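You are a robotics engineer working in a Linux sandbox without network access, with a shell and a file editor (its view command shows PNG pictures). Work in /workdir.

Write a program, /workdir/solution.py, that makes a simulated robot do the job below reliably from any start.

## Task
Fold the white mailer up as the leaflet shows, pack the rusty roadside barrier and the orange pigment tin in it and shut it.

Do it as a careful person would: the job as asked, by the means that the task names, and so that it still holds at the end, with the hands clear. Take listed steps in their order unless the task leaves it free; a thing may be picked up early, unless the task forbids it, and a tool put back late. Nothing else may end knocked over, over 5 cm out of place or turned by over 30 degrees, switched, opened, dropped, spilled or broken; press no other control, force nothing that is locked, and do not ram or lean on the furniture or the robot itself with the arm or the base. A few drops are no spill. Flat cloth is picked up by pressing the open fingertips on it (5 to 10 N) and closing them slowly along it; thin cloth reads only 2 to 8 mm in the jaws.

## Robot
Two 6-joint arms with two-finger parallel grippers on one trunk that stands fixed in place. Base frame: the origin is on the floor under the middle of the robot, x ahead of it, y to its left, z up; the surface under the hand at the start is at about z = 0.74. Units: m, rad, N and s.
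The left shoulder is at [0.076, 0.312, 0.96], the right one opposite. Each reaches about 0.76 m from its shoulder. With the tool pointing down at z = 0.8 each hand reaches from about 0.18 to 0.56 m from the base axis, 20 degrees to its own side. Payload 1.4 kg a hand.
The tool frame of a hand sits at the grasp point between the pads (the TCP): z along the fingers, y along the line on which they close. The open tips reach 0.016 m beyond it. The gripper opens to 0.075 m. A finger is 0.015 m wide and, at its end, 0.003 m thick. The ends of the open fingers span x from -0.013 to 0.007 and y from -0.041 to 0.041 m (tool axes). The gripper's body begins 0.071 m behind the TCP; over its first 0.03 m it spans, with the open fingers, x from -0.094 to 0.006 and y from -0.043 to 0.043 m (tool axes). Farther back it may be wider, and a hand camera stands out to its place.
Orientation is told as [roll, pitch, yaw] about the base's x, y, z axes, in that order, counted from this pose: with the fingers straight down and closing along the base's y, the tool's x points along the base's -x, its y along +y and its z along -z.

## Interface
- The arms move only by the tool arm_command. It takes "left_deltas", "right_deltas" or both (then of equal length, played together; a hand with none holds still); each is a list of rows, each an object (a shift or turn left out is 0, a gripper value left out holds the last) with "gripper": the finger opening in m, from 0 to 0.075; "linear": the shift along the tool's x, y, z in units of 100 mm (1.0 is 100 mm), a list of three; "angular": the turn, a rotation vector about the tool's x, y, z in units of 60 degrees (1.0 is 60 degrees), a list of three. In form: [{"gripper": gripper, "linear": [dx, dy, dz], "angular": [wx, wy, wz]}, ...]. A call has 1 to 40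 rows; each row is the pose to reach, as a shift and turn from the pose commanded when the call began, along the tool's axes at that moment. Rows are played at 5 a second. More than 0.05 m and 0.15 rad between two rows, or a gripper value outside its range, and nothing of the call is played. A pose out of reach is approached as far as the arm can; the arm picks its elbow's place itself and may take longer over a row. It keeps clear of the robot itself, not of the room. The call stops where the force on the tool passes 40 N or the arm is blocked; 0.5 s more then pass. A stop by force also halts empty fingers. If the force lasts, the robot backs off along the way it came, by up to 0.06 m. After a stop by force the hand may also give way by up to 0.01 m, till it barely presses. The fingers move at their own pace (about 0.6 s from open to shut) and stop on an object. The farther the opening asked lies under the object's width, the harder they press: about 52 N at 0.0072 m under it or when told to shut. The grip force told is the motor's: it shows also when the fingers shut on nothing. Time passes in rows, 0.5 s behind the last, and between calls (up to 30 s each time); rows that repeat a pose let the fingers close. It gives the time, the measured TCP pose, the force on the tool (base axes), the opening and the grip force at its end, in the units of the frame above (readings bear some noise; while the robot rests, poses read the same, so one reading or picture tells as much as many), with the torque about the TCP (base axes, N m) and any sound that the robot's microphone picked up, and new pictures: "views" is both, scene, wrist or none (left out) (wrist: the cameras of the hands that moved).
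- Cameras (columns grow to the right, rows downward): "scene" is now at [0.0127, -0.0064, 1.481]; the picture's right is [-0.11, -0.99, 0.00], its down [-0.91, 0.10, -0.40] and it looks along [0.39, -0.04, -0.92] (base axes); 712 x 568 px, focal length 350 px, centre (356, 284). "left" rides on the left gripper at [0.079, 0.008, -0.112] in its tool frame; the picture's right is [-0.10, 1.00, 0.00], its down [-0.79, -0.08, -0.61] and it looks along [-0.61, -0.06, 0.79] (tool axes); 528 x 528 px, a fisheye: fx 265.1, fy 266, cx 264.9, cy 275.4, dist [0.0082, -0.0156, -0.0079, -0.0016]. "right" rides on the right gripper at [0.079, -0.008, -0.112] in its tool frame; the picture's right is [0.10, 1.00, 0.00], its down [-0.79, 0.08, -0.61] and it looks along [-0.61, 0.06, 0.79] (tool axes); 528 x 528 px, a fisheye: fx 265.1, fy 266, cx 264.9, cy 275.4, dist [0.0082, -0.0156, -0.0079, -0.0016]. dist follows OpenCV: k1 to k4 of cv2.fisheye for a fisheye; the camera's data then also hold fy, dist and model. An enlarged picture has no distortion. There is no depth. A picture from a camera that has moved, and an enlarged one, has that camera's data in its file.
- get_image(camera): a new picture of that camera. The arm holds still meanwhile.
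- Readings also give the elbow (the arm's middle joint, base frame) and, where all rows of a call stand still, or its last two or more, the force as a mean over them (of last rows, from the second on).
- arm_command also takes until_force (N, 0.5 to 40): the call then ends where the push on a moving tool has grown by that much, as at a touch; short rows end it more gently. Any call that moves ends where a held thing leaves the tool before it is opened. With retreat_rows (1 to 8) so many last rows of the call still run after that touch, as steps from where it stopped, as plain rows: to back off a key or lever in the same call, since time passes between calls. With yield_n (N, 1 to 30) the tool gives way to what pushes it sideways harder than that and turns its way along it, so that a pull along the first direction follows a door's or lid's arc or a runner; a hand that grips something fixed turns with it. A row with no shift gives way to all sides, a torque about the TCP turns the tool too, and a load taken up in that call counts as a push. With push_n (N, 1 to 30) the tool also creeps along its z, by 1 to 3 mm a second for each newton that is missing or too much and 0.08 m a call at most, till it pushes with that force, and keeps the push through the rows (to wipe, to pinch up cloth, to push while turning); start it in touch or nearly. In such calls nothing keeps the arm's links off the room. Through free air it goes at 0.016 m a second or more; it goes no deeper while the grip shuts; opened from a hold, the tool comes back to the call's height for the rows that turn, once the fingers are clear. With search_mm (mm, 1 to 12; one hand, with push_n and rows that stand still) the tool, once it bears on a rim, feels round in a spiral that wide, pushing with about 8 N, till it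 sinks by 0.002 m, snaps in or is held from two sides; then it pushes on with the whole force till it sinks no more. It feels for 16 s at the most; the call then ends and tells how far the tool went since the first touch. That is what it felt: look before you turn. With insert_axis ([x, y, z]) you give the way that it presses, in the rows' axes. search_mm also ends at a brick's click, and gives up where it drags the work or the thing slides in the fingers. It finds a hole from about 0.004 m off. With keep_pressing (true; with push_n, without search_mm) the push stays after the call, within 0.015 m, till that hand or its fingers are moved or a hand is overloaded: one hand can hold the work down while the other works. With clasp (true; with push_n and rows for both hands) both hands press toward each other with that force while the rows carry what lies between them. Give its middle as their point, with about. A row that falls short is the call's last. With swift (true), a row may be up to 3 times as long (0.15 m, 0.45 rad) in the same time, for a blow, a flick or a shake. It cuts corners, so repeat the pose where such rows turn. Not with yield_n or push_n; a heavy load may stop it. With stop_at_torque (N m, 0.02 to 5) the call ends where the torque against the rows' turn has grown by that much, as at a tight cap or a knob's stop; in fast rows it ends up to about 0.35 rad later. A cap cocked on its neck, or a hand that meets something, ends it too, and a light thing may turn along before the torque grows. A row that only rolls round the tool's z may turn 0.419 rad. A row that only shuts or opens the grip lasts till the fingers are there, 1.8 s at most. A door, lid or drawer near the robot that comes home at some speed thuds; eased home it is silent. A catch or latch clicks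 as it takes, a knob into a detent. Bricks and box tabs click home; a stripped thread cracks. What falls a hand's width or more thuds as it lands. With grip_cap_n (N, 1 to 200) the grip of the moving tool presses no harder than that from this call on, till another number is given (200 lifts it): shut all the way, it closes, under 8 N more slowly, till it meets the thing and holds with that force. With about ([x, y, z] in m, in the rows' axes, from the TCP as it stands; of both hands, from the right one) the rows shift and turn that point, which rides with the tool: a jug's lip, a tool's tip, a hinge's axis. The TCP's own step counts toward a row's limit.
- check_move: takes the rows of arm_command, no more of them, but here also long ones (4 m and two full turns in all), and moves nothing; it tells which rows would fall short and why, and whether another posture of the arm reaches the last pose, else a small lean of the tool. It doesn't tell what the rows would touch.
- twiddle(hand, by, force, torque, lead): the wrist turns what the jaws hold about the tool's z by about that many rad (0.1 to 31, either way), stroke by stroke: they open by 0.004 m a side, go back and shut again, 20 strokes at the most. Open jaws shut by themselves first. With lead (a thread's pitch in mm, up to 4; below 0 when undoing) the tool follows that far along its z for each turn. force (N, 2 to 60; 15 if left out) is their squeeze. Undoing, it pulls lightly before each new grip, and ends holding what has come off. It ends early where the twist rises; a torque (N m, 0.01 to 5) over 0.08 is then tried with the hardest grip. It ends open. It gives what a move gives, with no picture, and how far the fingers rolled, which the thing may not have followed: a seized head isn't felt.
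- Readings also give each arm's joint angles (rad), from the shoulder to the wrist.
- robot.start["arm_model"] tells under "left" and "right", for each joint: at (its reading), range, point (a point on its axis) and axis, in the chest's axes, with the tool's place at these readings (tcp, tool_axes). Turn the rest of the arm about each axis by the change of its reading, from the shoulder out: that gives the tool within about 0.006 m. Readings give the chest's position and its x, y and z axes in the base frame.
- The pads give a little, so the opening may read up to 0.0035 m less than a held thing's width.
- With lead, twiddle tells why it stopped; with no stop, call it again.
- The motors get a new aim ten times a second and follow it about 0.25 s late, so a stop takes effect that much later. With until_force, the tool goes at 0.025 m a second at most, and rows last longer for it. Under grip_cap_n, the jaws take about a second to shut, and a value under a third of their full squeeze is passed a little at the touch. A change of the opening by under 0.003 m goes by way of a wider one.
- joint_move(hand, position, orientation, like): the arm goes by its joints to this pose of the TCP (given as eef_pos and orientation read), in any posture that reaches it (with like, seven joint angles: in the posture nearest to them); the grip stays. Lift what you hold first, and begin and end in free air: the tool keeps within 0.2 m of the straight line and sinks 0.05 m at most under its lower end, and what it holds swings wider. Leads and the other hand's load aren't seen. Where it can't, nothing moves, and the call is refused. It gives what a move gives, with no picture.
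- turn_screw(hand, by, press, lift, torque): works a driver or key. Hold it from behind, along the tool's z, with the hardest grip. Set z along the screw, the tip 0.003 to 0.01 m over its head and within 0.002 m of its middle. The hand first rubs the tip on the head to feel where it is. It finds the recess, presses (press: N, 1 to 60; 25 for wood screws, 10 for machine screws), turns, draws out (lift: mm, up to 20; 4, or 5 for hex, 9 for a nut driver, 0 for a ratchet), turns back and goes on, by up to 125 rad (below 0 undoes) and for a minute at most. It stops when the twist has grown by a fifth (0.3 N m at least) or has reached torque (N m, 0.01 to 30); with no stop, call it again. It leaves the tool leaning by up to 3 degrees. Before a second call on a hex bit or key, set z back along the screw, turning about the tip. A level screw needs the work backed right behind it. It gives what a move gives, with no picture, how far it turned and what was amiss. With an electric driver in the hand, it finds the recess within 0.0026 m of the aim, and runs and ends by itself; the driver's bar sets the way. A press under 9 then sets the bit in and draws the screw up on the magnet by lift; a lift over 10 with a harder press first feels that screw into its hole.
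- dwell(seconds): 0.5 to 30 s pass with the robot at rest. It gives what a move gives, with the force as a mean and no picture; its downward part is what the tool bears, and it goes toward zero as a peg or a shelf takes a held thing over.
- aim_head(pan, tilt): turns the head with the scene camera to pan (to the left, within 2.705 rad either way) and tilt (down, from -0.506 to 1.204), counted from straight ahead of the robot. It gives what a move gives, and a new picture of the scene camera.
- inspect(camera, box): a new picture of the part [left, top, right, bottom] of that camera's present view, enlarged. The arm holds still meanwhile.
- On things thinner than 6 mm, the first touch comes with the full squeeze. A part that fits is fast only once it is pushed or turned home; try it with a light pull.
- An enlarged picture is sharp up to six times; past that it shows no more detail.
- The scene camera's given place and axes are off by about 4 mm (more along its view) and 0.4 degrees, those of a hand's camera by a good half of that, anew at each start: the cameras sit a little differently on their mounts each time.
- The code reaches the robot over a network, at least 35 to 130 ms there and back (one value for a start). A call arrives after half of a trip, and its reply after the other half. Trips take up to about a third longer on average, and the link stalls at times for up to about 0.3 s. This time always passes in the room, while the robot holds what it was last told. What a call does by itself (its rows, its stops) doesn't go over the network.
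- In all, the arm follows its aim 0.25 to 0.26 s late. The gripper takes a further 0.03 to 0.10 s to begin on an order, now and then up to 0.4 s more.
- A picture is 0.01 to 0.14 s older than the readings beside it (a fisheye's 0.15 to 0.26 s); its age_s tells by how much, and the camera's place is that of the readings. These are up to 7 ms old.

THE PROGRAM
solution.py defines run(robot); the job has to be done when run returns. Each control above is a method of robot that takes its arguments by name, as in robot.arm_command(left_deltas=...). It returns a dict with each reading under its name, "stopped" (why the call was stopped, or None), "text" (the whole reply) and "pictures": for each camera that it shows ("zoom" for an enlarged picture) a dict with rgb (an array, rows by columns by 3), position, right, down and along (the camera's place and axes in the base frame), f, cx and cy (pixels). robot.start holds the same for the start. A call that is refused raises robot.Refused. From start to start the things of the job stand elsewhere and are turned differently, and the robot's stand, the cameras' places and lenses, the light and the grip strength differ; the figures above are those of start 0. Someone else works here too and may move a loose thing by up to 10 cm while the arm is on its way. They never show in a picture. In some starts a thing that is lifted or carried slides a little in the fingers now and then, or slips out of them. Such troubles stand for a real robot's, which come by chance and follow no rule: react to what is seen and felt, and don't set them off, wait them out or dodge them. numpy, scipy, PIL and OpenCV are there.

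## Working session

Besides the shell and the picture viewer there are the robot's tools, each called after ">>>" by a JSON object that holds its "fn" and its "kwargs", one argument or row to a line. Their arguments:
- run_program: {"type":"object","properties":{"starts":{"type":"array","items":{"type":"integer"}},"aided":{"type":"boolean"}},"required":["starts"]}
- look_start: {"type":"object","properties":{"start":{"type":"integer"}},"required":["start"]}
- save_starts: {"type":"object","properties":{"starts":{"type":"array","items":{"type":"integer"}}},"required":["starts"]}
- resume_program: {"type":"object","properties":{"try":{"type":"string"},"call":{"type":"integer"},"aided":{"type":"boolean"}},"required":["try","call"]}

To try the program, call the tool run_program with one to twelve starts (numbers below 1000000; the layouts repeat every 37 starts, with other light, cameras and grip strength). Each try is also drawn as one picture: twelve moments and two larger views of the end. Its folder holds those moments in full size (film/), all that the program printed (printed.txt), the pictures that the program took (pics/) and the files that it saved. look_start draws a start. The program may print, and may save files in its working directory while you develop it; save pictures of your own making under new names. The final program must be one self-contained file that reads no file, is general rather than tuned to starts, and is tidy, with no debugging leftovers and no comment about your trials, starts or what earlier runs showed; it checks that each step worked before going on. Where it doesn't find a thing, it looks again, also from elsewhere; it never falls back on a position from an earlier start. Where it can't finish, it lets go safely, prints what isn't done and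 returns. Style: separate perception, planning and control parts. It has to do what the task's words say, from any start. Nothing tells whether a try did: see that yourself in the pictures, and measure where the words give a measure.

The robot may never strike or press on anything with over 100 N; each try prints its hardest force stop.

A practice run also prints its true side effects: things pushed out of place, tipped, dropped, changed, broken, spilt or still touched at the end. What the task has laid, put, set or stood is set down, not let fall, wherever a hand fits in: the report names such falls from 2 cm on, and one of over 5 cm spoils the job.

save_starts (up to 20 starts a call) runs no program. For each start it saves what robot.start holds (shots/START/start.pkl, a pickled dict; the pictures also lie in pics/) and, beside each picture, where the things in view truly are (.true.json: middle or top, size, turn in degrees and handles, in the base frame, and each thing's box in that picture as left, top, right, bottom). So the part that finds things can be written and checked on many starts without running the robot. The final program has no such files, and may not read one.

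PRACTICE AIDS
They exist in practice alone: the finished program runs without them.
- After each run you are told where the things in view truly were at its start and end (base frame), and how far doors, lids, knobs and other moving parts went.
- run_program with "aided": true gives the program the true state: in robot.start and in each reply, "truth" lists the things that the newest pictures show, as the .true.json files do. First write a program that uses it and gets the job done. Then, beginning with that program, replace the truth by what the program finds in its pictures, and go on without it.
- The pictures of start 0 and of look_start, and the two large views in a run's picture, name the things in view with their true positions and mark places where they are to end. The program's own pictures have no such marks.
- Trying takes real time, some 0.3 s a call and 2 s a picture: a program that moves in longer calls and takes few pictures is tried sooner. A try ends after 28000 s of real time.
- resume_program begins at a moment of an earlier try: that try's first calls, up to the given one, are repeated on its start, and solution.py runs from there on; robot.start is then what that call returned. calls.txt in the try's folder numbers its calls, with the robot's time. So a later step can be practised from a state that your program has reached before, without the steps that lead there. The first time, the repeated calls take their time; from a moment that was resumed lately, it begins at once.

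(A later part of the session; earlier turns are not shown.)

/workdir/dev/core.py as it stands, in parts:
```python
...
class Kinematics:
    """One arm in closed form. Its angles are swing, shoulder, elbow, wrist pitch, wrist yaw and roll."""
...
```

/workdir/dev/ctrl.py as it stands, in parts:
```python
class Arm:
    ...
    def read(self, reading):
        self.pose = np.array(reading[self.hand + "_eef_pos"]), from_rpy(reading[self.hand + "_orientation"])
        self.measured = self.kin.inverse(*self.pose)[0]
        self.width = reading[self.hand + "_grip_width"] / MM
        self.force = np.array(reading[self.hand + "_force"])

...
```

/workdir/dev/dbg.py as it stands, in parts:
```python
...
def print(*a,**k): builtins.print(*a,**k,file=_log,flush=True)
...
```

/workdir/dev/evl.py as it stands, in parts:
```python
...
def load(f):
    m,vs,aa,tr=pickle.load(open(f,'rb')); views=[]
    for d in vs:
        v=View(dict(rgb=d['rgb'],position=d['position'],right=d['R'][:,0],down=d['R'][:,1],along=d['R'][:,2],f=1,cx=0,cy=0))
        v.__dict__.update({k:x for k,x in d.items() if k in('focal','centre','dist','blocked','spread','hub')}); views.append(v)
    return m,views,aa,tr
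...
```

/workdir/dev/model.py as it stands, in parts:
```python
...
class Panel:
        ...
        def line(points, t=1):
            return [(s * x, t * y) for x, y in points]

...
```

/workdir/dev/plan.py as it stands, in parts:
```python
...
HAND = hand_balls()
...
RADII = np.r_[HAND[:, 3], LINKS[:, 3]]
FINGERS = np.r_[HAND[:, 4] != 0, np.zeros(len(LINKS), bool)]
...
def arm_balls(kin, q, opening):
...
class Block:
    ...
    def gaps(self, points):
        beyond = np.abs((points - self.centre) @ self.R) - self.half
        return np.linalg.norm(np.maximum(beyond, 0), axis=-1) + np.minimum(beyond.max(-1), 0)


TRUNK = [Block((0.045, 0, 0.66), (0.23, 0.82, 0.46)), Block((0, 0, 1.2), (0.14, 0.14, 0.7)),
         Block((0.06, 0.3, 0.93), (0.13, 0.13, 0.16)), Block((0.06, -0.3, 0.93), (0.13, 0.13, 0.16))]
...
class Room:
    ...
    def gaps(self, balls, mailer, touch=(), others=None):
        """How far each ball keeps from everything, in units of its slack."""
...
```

>>> {"fn": "run_program", "kwargs": {
  "starts": [0,2,7]
}}

```text
start 0: the program ran to its end; ended at 33 s after 253 calls; force stops 0; side effects: none; picture: runs/062_start0/film.png
truly, at the start (base frame, m): white mailer middle [0.445, 0.142, 0.741], turned -52.0 degrees; rusty roadside barrier middle [0.484, -0.181, 0.752], turned 99.0 degrees; white mailer inside top [0.448, 0.144, 0.743], turned -52.0 degrees; orange pigment tin middle [0.58, -0.167, 0.749], turned 85.0 degrees; green rag middle [0.427, -0.524, 0.761], its own corners [[0.432, -0.464, 0.742], [0.345, -0.499, 0.742], [0.502, -0.503, 0.764], [0.529, -0.512, 0.741]], 24% lying open; white mailer left inner wall middle [0.32, 0.301, 0.741], turned to 0.0 degrees (shut 90.0, open 0.0); white mailer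 left wall top middle [0.342, 0.273, 0.741], turned to 0.0 degrees (shut 90.0, open 0.0); white mailer left back ear middle [0.442, 0.295, 0.741], turned to 0.0 degrees (shut 90.0, open 0.0); white mailer left lid wing middle [0.523, 0.345, 0.741], turned to 0.0 degrees (shut 90.0, open 0.0); white mailer left outer wall middle [0.364, 0.245, 0.741], turned to 0.0 degrees (shut 90.0, open 0.0); orange t-shirt middle [0.672, -0.572, 0.784], its own corners (two of the hem, then the upper outer ends) [[0.578, -0.581, 0.743], [0.682, -0.553, 0.742], [0.591, -0.701, 0.752], [0.603, -0.513, 0.741]], the middle of its top edge [0.782, -0.605, 0.745], 12% lying open; white mailer left front ear middle [0.296, 0.181, 0.741], turned to -0.0 degrees (shut 90.0, open 0.0); white mailer lid middle [0.592, 0.257, 0.741], turned to -0.0 degrees (shut 90.0, open 0.0); white mailer back wall middle [0.519, 0.2, 0.741], turned to -0.0 degrees (shut 90.0, open 0.0)
truly, at the end (base frame, m): white mailer middle [0.445, 0.142, 0.741], turned -52.0 degrees; rusty roadside barrier middle [0.484, -0.181, 0.752], turned 99.0 degrees; white mailer inside top [0.448, 0.144, 0.743], turned -52.0 degrees; orange pigment tin middle [0.58, -0.167, 0.749], turned 85.0 degrees; green rag middle [0.427, -0.524, 0.761], its own corners [[0.432, -0.464, 0.742], [0.345, -0.499, 0.742], [0.502, -0.503, 0.764], [0.529, -0.512, 0.741]], 24% lying open; white mailer left inner wall middle [0.32, 0.301, 0.741], turned to 0.0 degrees (shut 90.0, open 0.0); white mailer left wall top middle [0.342, 0.273, 0.741], turned to 0.0 degrees (shut 90.0, open 0.0); white mailer left back ear middle [0.442, 0.295, 0.741], turned to 0.0 degrees (shut 90.0, open 0.0); white mailer left lid wing middle [0.523, 0.345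, 0.741], turned to 0.0 degrees (shut 90.0, open 0.0); white mailer left outer wall middle [0.364, 0.245, 0.741], turned to 0.0 degrees (shut 90.0, open 0.0); orange t-shirt middle [0.672, -0.572, 0.784], its own corners (two of the hem, then the upper outer ends) [[0.578, -0.581, 0.743], [0.682, -0.553, 0.742], [0.591, -0.701, 0.752], [0.603, -0.513, 0.741]], the middle of its top edge [0.782, -0.605, 0.745], 12% lying open; white mailer left front ear middle [0.296, 0.181, 0.741], turned to -0.0 degrees (shut 90.0, open 0.0); white mailer lid middle [0.592, 0.257, 0.741], turned to -0.0 degrees (shut 90.0, open 0.0); white mailer back wall middle [0.519, 0.2, 0.741], turned to -0.0 degrees (shut 90.0, open 0.0)
truly, parts that move: white mailer left inner wall turns from 90 (shut) to 0 (open) degrees: 0 at the start, 0 to 0 on the way, 0 at the end; white mailer left wall top turns from 90 (shut) to 0 (open) degrees: 0 at the start, 0 to 0 on the way, 0 at the end; white mailer left back ear turns from 90 (shut) to 0 (open) degrees: 0 at the start, 0 to 0 on the way, 0 at the end; white mailer left lid wing turns from 90 (shut) to 0 (open) degrees: 0 at the start, 0 to 0 on the way, 0 at the end; white mailer left outer wall turns from 90 (shut) to 0 (open) degrees: 0 at the start, 0 to 0 on the way, 0 at the end; white mailer left front ear turns from 90 (shut) to 0 (open) degrees: -0 at the start, -0 to -0 on the way, -0 at the end; white mailer lid turns from 90 (shut) to 0 (open) degrees: -0 at the start, -0 to -0 on the way, -0 at the end; white mailer back wall turns from 90 (shut) to 0 (open) degrees: -0 at the start, -0 to -0 on the way, -0 at the end

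start 2: the program ran to its end; ended at 14 s after 281 calls; force stops 0; side effects: none; picture: runs/062_start2/film.png
truly, at the start (base frame, m): white mailer middle [0.426, 0.18, 0.741], turned -42.0 degrees; rusty roadside barrier middle [0.4, -0.359, 0.752], turned 166.0 degrees; white mailer inside top [0.429, 0.183, 0.743], turned -42.0 degrees; orange pigment tin middle [0.401, -0.219, 0.749], turned 87.0 degrees; white mailer right front ear middle [0.454, 0.03, 0.741], turned to -0.0 degrees (shut 90.0, open 0.0); white mailer left inner wall middle [0.277, 0.317, 0.741], turned to 0.0 degrees (shut 90.0, open 0.0); white mailer left wall top middle [0.303, 0.293, 0.741], turned to 0.0 degrees (shut 90.0, open 0.0); white mailer left back ear middle [0.398, 0.331, 0.741], turned to 0.0 degrees (shut 90.0, open 0.0); white mailer left outer wall middle [0.329, 0.269, 0.741], turned to 0.0 degrees (shut 90.0, open 0.0); mailer leaflet middle [0.687, -0.216, 0.873], turned -95.0 degrees; white mailer front wall middle [0.363, 0.111, 0.741], turned to 0.0 degrees (shut 90.0, open 0.0); white mailer left lid wing middle [0.47, 0.394, 0.741], turned to 0.0 degrees (shut 90.0, open 0.0); white mailer right inner wall middle [0.576, 0.044, 0.741], turned to 0.0 degrees (shut 90.0, open 0.0); white mailer right wall top middle [0.549, 0.068, 0.741], turned to 0.0 degrees (shut 90.0, open 0.0); white mailer right outer wall middle [0.523, 0.092, 0.741], turned to 0.0 degrees (shut 90.0, open 0.0); white mailer left front ear middle [0.273, 0.194, 0.741], turned to -0.0 degrees (shut 90.0, open 0.0)
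truly, at the end (base frame, m): white mailer middle [0.426, 0.18, 0.741], turned -42.0 degrees; rusty roadside barrier middle [0.4, -0.359, 0.752], turned 166.0 degrees; white mailer inside top [0.429, 0.183, 0.743], turned -42.0 degrees; orange pigment tin middle [0.401, -0.219, 0.749], turned 87.0 degrees; white mailer right front ear middle [0.454, 0.03, 0.741], turned to -0.0 degrees (shut 90.0, open 0.0); white mailer left inner wall middle [0.277, 0.317, 0.741], turned to 0.0 degrees (shut 90.0, open 0.0); white mailer left wall top middle [0.303, 0.293, 0.741], turned to 0.0 degrees (shut 90.0, open 0.0); white mailer left back ear middle [0.398, 0.331, 0.741], turned to 0.0 degrees (shut 90.0, open 0.0); white mailer left outer wall middle [0.329, 0.269, 0.741], turned to 0.0 degrees (shut 90.0, open 0.0); mailer leaflet middle [0.687, -0.216, 0.873], turned -95.0 degrees; white mailer front wall middle [0.363, 0.111, 0.741], turned to 0.0 degrees (shut 90.0, open 0.0); white mailer left lid wing middle [0.47, 0.394, 0.741], turned to 0.0 degrees (shut 90.0, open 0.0); white mailer right inner wall middle [0.576, 0.044, 0.741], turned to 0.0 degrees (shut 90.0, open 0.0); white mailer right wall top middle [0.549, 0.068, 0.741], turned to 0.0 degrees (shut 90.0, open 0.0); white mailer right outer wall middle [0.523, 0.092, 0.741], turned to 0.0 degrees (shut 90.0, open 0.0); white mailer left front ear middle [0.273, 0.194, 0.741], turned to -0.0 degrees (shut 90.0, open 0.0)
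truly, parts that move: white mailer right front ear turns from 90 (shut) to 0 (open) degrees: -0 at the start, -0 to -0 on the way, -0 at the end; white mailer left inner wall turns from 90 (shut) to 0 (open) degrees: 0 at the start, 0 to 0 on the way, 0 at the end; white mailer left wall top turns from 90 (shut) to 0 (open) degrees: 0 at the start, 0 to 0 on the way, 0 at the end; white mailer left back ear turns from 90 (shut) to 0 (open) degrees: 0 at the start, 0 to 0 on the way, 0 at the end; white mailer left outer wall turns from 90 (shut) to 0 (open) degrees: 0 at the start, 0 to 0 on the way, 0 at the end; white mailer front wall turns from 90 (shut) to 0 (open) degrees: 0 at the start, 0 to 0 on the way, 0 at the end; white mailer left lid wing turns from 90 (shut) to 0 (open) degrees: 0 at the start, 0 to 0 on the way, 0 at the end; white mailer right inner wall turns from 90 (shut) to 0 (open) degrees: 0 at the start, 0 to 0 on the way, 0 at the end

start 7: the program ran to its end; ended at 32 s after 241 calls; force stops 0; side effects: none; picture: runs/062_start7/film.png
truly, at the start (base frame, m): white mailer middle [0.291, 0.37, 0.741], turned -86.0 degrees; rusty roadside barrier middle [0.319, -0.105, 0.752], turned -80.0 degrees; white mailer inside top [0.295, 0.37, 0.743], turned -86.0 degrees; orange pigment tin middle [0.299, 0.043, 0.749], turned -137.0 degrees; green rag middle [0.277, -0.374, 0.761], its own corners [[0.282, -0.313, 0.742], [0.195, -0.349, 0.742], [0.352, -0.353, 0.764], [0.379, -0.362, 0.741]], 24% lying open; white mailer right outer wall middle [0.3, 0.239, 0.741], turned to 0.0 degrees (shut 90.0, open 0.0); white mailer right front ear middle [0.207, 0.241, 0.741], turned to -0.0 degrees (shut 90.0, open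 0.0); white mailer right wall top middle [0.302, 0.203, 0.741], turned to 0.0 degrees (shut 90.0, open 0.0); orange t-shirt middle [0.522, -0.422, 0.784], its own corners (two of the hem, then the upper outer ends) [[0.428, -0.43, 0.743], [0.533, -0.403, 0.742], [0.442, -0.551, 0.752], [0.453, -0.363, 0.741]], the middle of its top edge [0.632, -0.454, 0.745], 12% lying open; white mailer front wall middle [0.198, 0.364, 0.741], turned to 0.0 degrees (shut 90.0, open 0.0); white mailer right back ear middle [0.392, 0.253, 0.741], turned to 0.0 degrees (shut 90.0, open 0.0); white mailer right inner wall middle [0.304, 0.168, 0.741], turned to 0.0 degrees (shut 90.0, open 0.0); white mailer back wall middle [0.385, 0.375, 0.741], turned to -0.0 degrees (shut 90.0, open 0.0); white mailer left outer wall middle [0.283, 0.5, 0.741], turned to 0.0 degrees (shut 90.0, open 0.0); white mailer left front ear middle [0.191, 0.486, 0.741], turned to -0.0 degrees (shut 90.0, open 0.0); white mailer right lid wing middle [0.485, 0.27, 0.741], turned to 0.0 degrees (shut 90.0, open 0.0)
truly, at the end (base frame, m): white mailer middle [0.291, 0.37, 0.741], turned -86.0 degrees; rusty roadside barrier middle [0.319, -0.105, 0.752], turned -80.0 degrees; white mailer inside top [0.295, 0.37, 0.743], turned -86.0 degrees; orange pigment tin middle [0.299, 0.043, 0.749], turned -137.0 degrees; green rag middle [0.277, -0.374, 0.761], its own corners [[0.282, -0.313, 0.742], [0.195, -0.349, 0.742], [0.352, -0.353, 0.764], [0.379, -0.362, 0.741]], 24% lying open; white mailer right outer wall middle [0.3, 0.239, 0.741], turned to 0.0 degrees (shut 90.0, open 0.0); white mailer right front ear middle [0.207, 0.241, 0.741], turned to -0.0 degrees (shut 90.0, open 0.0); white mailer right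 wall top middle [0.302, 0.203, 0.741], turned to 0.0 degrees (shut 90.0, open 0.0); orange t-shirt middle [0.522, -0.422, 0.784], its own corners (two of the hem, then the upper outer ends) [[0.428, -0.43, 0.743], [0.533, -0.403, 0.742], [0.442, -0.551, 0.752], [0.453, -0.363, 0.741]], the middle of its top edge [0.632, -0.454, 0.745], 12% lying open; white mailer front wall middle [0.198, 0.364, 0.741], turned to 0.0 degrees (shut 90.0, open 0.0); white mailer right back ear middle [0.392, 0.253, 0.741], turned to 0.0 degrees (shut 90.0, open 0.0); white mailer right inner wall middle [0.304, 0.168, 0.741], turned to 0.0 degrees (shut 90.0, open 0.0); white mailer back wall middle [0.385, 0.375, 0.741], turned to -0.0 degrees (shut 90.0, open 0.0); white mailer left outer wall middle [0.283, 0.5, 0.741], turned to 0.0 degrees (shut 90.0, open 0.0); white mailer left front ear middle [0.191, 0.486, 0.741], turned to -0.0 degrees (shut 90.0, open 0.0); white mailer right lid wing middle [0.485, 0.27, 0.741], turned to 0.0 degrees (shut 90.0, open 0.0)
truly, parts that move: white mailer right outer wall turns from 90 (shut) to 0 (open) degrees: 0 at the start, 0 to 0 on the way, 0 at the end; white mailer right front ear turns from 90 (shut) to 0 (open) degrees: -0 at the start, -0 to -0 on the way, -0 at the end; white mailer right wall top turns from 90 (shut) to 0 (open) degrees: 0 at the start, 0 to 0 on the way, 0 at the end; white mailer front wall turns from 90 (shut) to 0 (open) degrees: 0 at the start, 0 to 0 on the way, 0 at the end; white mailer right back ear turns from 90 (shut) to 0 (open) degrees: 0 at the start, 0 to 0 on the way, 0 at the end; white mailer right inner wall turns from 90 (shut) to 0 (open) degrees: 0 at the start, 0 to 0 on the way, 0 at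 the end; white mailer back wall turns from 90 (shut) to 0 (open) degrees: -0 at the start, -0 to -0 on the way, -0 at the end; white mailer left outer wall turns from 90 (shut) to 0 (open) degrees: 0 at the start, 0 to 0 on the way, 0 at the end
```

```bash
cd /workdir; cat > dev/g1.py <<'EOF'
import os,re,pickle,collections; os.environ['PARTS']='core model vision survey plan'
exec(open('/workdir/dev/lib.py').read())
kin=Kinematics('left'); B=[]; F=[]; why=collections.Counter()
for s in (0,2,7):
    for W,op,t in pickle.load(open(f'runs/062_start{s}/guard.pkl','rb')):
        m=re.findall(r'\(row (\d+): ([^;]*);',t)
        rows=re.search(r'short: row ([\d, ]+)',t); bad=[int(x) for x in rows.group(1).split(',')] if rows else []
        why[m[0][1][:40] if m else 'ok']+=1
        if m and 'body' in m[0][1] and int(m[0][0])>7: k=int(m[0][0])-1; B.append((W[k-1],W[k],op)); F+=[(q,op) for q in W[6:k-1]]
        elif not m: F+=[(q,op) for q in W[6:]]
print(why,len(B),len(F)); pickle.dump((B,F),open('/tmp/guard.pkl','wb'))
def gap(q,op):
    b=arm_balls(kin,q,op)[:-3]; g=np.array([k.gaps(b)-RADII[:-3] for k in TRUNK]); k,i=np.unravel_index(g.argmin(),g.shape); return g.min()*1000,k,i,b[i]
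rows=[gap(b[1],b[2]) for b in B]
grp=collections.defaultdict(list)
for g,k,i,p in rows: grp[(k,'finger' if FINGERS[i] else f'link{i-len(HAND)}' if i>=len(HAND) else 'cam%d'%(HAND[i,0]*1000) if HAND[i,0]>0.01 else 'body%d,%d'%(HAND[i,0]*1000,HAND[i,2]*1000))].append(g)
for k,v in sorted(grp.items()): print(k,len(v),np.percentile(v,[0,25,50,75,100]).round())
print('free',np.percentile([gap(*f)[0] for f in F[::5]],[0,0.1,1,5]))
EOF
python3 dev/g1.py
```

```text
Counter({"the arm would meet the robot's body": 556, 'ok': 203, 'the arm would meet the other arm': 16}) 552 17392
(np.int64(0), 'body-33,-86') 4 [10. 12. 13. 20. 40.]
(np.int64(0), 'body-44,-140') 3 [-22. -21. -21. -20. -19.]
(np.int64(0), 'body-57,-86') 5 [-16.  16.  23.  29.  30.]
(np.int64(0), 'body-81,-86') 48 [-35.   3.  11.  19.  34.]
(np.int64(0), 'body-9,-86') 44 [-18.   7.  15.  21.  42.]
(np.int64(0), 'cam32') 2 [-19. -18. -17. -16. -16.]
(np.int64(0), 'cam49') 3 [-6. -1.  5. 12. 19.]
(np.int64(0), 'cam85') 223 [-89. -14.  -9.  -2.  22.]
(np.int64(0), 'finger') 128 [-49.  -6.   1.   7.  32.]
(np.int64(0), 'link0') 24 [-30. -21.  -7.  -3.   6.]
(np.int64(0), 'link1') 11 [-23. -16. -12.  -8.  -5.]
(np.int64(0), 'link3') 22 [-32. -24. -12.  -5.  14.]
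(np.int64(1), 'cam85') 1 [-17. -17. -17. -17. -17.]
(np.int64(1), 'link0') 1 [-90. -90. -90. -90. -90.]
(np.int64(1), 'link3') 1 [-92. -92. -92. -92. -92.]
(np.int64(1), 'link4') 1 [-90. -90. -90. -90. -90.]
(np.int64(1), 'link5') 1 [-53. -53. -53. -53. -53.]
(np.int64(2), 'body-44,-140') 1 [-29. -29. -29. -29. -29.]
(np.int64(2), 'body-57,-86') 1 [-6. -6. -6. -6. -6.]
(np.int64(2), 'body-81,-86') 1 [2. 2. 2. 2. 2.]
(np.int64(2), 'body-9,-86') 3 [-6. -5. -5. -1.  3.]
(np.int64(2), 'cam85') 15 [-39. -33. -19. -10.  -1.]
(np.int64(2), 'finger') 1 [-15. -15. -15. -15. -15.]
(np.int64(2), 'link3') 8 [-23.  -8.  -1.   5.  10.]
free [-76.5713 -59.6744 -26.2459  -1.7091]
```

```bash
cd /workdir; cat > dev/g2.py <<'EOF'
import os,re,pickle,collections; os.environ['PARTS']='core model vision survey plan'
exec(open('/workdir/dev/lib.py').read())
from scipy.optimize import minimize
kin=Kinematics('left'); B,F=pickle.load(open('/tmp/guard.pkl','rb'))
bb=np.array([arm_balls(kin,(a+b)/2,op) for a,b,op in B]); ff=np.array([arm_balls(kin,q,op) for q,op in F[::4]])
n=len(HAND); keep=np.r_[[i for i in range(n) if not FINGERS[i] or HAND[i,2]>0.01 or i%3==0],n+np.arange(6)]
bb,ff,rad=bb[:,keep],ff[:,keep],RADII[keep]
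H=np.vstack([HAND,np.zeros((9,5))])[keep]
grp=np.where(keep>=n,6+(keep-n),np.where(FINGERS[keep],np.where(H[:,2]>-0.02,0,1),np.where(H[:,0]>0.08,2,np.where(H[:,0]>0.01,3,np.where(H[:,2]>-0.1,4,5)))))
def box(P,x,y0,y1,z0,z1):
    d=np.stack([P[...,0]-x,np.maximum(y0-P[...,1],P[...,1]-y1),np.maximum(z0-P[...,2],P[...,2]-z1)],-1)
    return np.linalg.norm(np.maximum(d,0),axis=-1)+np.minimum(d.max(-1),0)
def gaps(P,v,which=False):
    g=np.stack([box(P,v[0],-v[1],v[1],0,v[2]),box(P,v[3],-v[4],v[4],0,2),box(P,v[5],v[6],v[7],0,v[8]),box(P,v[9],v[10],v[11],0,v[12])])-rad-v[13:][grp]
    if which: return g
    return g.min((0,2))
def res(v): return np.r_[gaps(bb,v),np.minimum(gaps(ff,v),0)*0.7,v[13:]*0.3]*1000
v0=np.r_[0.16,0.41,0.85,0.05,0.07,0.125,0.235,0.365,1.0,0.18,0.2,0.4,0.8,np.zeros(12)]
r=least_squares(res,v0,loss='soft_l1',f_scale=4,x_scale=0.01,max_nfev=40); v=r.x
print(v[:13].round(3),(v[13:]*1000).round(),r.cost); g=gaps(bb,v)*1000; print(np.percentile(g,[0,2,10,50,90,98,100]).round(),np.percentile(gaps(ff,v)*1000,[0,.1,1,3]).round())
G=gaps(bb,v,True); k=G.min(2).argmin(0); i=G.min(0).argmin(1)
im=np.full((700,1400,3),255,np.uint8)
for j in range(len(bb)):
    p=bb[j,i[j]]; x=p[0]-rad[i[j]]; c=(0,0,255) if g[j]>7 else (255,0,0) if g[j]<-7 else (0,150,0)
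    cv2.circle(im,(int(200+p[1]*900),int(650-x*2500)),3,c,-1); cv2.circle(im,(int(850+(p[2]-0.6)*900),int(650-x*2500)),3,c,-1)
for x in (0,.05,.1,.15,.2): cv2.line(im,(0,int(650-x*2500)),(1400,int(650-x*2500)),(200,200,200)); cv2.putText(im,str(x),(0,int(650-x*2500)),0,0.5,0)
for y in np.arange(-.2,.61,.1): cv2.putText(im,'%.1f'%y,(int(190+y*900),690),0,0.5,0)
for z in np.arange(.6,1.21,.1): cv2.putText(im,'%.1f'%z,(int(840+(z-.6)*900),670),0,0.5,0)
cv2.imwrite('pics/g.png',im); print(collections.Counter(zip(k.tolist(),grp[i].tolist())))
EOF
time python3 dev/g2.py
```

```text
[ 0.188  0.448  0.887  0.069 -0.004  0.134  0.25   0.386  1.038  0.187  0.294  0.429  0.827] [-30. -24. -32. -25. -16. -32. -32. -34. -24. -32. -30. -15.] 13413.710700097137
[-82. -30. -11.   1.  11.  20.  30.] [-72. -35.  -5.   4.]
Counter({(0, 4): 212, (0, 2): 180, (0, 1): 60, (0, 0): 36, (0, 6): 13, (2, 2): 13, (0, 9): 12, (0, 7): 7, (2, 4): 7, (0, 3): 6, (1, 6): 1, (2, 3): 1, (1, 9): 1, (2, 6): 1, (1, 10): 1, (2, 10): 1})
real	1m12.860s
user	1m10.491s
sys	0m5.551s
```

View /workdir/pics/g.png

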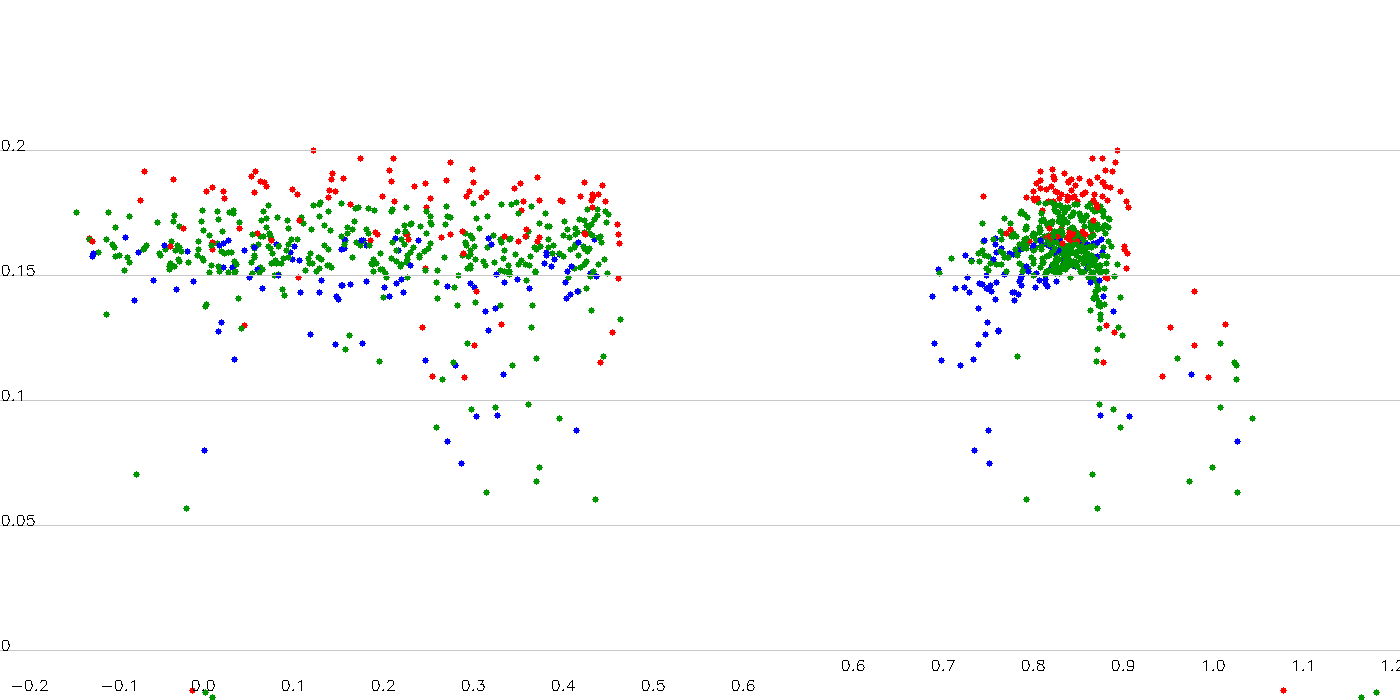

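```bash
cd /workdir; ls; wc dev/*.py | tail -70
```

```text
__pycache__
dev
dry.sh
last.sh
mk.sh
mkd.sh
pics
pm.sh
resume.txt
runs
shots
solution.py
start0
   131    700   5207 dev/core.py
   151    857   7409 dev/ctrl.py
   110    482   6727 dev/dbg.py
    55    204   3649 dev/dry.py
    12     31    553 dev/e10.py
    15     42   1102 dev/e11.py
    20     64   1379 dev/e12.py
    11     37    674 dev/e13.py
    32    124   2770 dev/e14.py
    19     66   1479 dev/e15.py
    20     68   1215 dev/e16.py
    14     44   1100 dev/e17.py
    14     51   1107 dev/e18.py
    18     53   1006 dev/e19.py
    18     51    759 dev/e20.py
     3      8    212 dev/e21.py
    30     97   1520 dev/e22.py
    15     40   1057 dev/e23.py
     7     17    503 dev/e24.py
     6     30    567 dev/e25.py
     5     26    399 dev/e26.py
     7     37    722 dev/e27.py
    13     45   1083 dev/e28.py
     7     33    431 dev/ed.py
    20     98   1613 dev/evl.py
   145    858   7786 dev/eyes.py
    24     89   1672 dev/fake.py
    18    110   1336 dev/g1.py
    29    103   2320 dev/g2.py
   236   1031  10398 dev/job.py
    30     96   1598 dev/lib.py
   176   1028   7893 dev/model.py
    12     34    550 dev/mont.py
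   190   1035   8280 dev/moves.py
   286   2098  15971 dev/plan.py
    19     70   1390 dev/scan.py
   190    812   9065 dev/skills.py
   278   2229  16755 dev/strokes.py
   144   1007   7520 dev/survey.py
    18     62   1249 dev/t10.py
    28     97   1571 dev/t11.py
     8     12    368 dev/t12.py
    15     53   1254 dev/t13.py
    13     47    732 dev/t14.py
    22    104   1429 dev/t15.py
    22     84   1186 dev/t16.py
    10     38    665 dev/t17.py
    27    106   1558 dev/t18.py
     9     29    578 dev/t19.py
    28    160   1871 dev/t20.py
    30    142   2137 dev/t21.py
    42    147   2411 dev/t22.py
    22     70   1223 dev/t23.py
    14     69    796 dev/t24.py
    12     51    696 dev/t25.py
     7     28    599 dev/t26.py
    14     35   1331 dev/t27.py
     8     56    565 dev/t9.py
    15     38    873 dev/top.py
     8     37    453 dev/undef.py
    20     42    890 dev/util.py
   226   1588  11820 dev/vision.py
    19     95   1253 dev/why.py
   231   1216  11112 dev/work.py
  3398  18311 185397 total
```

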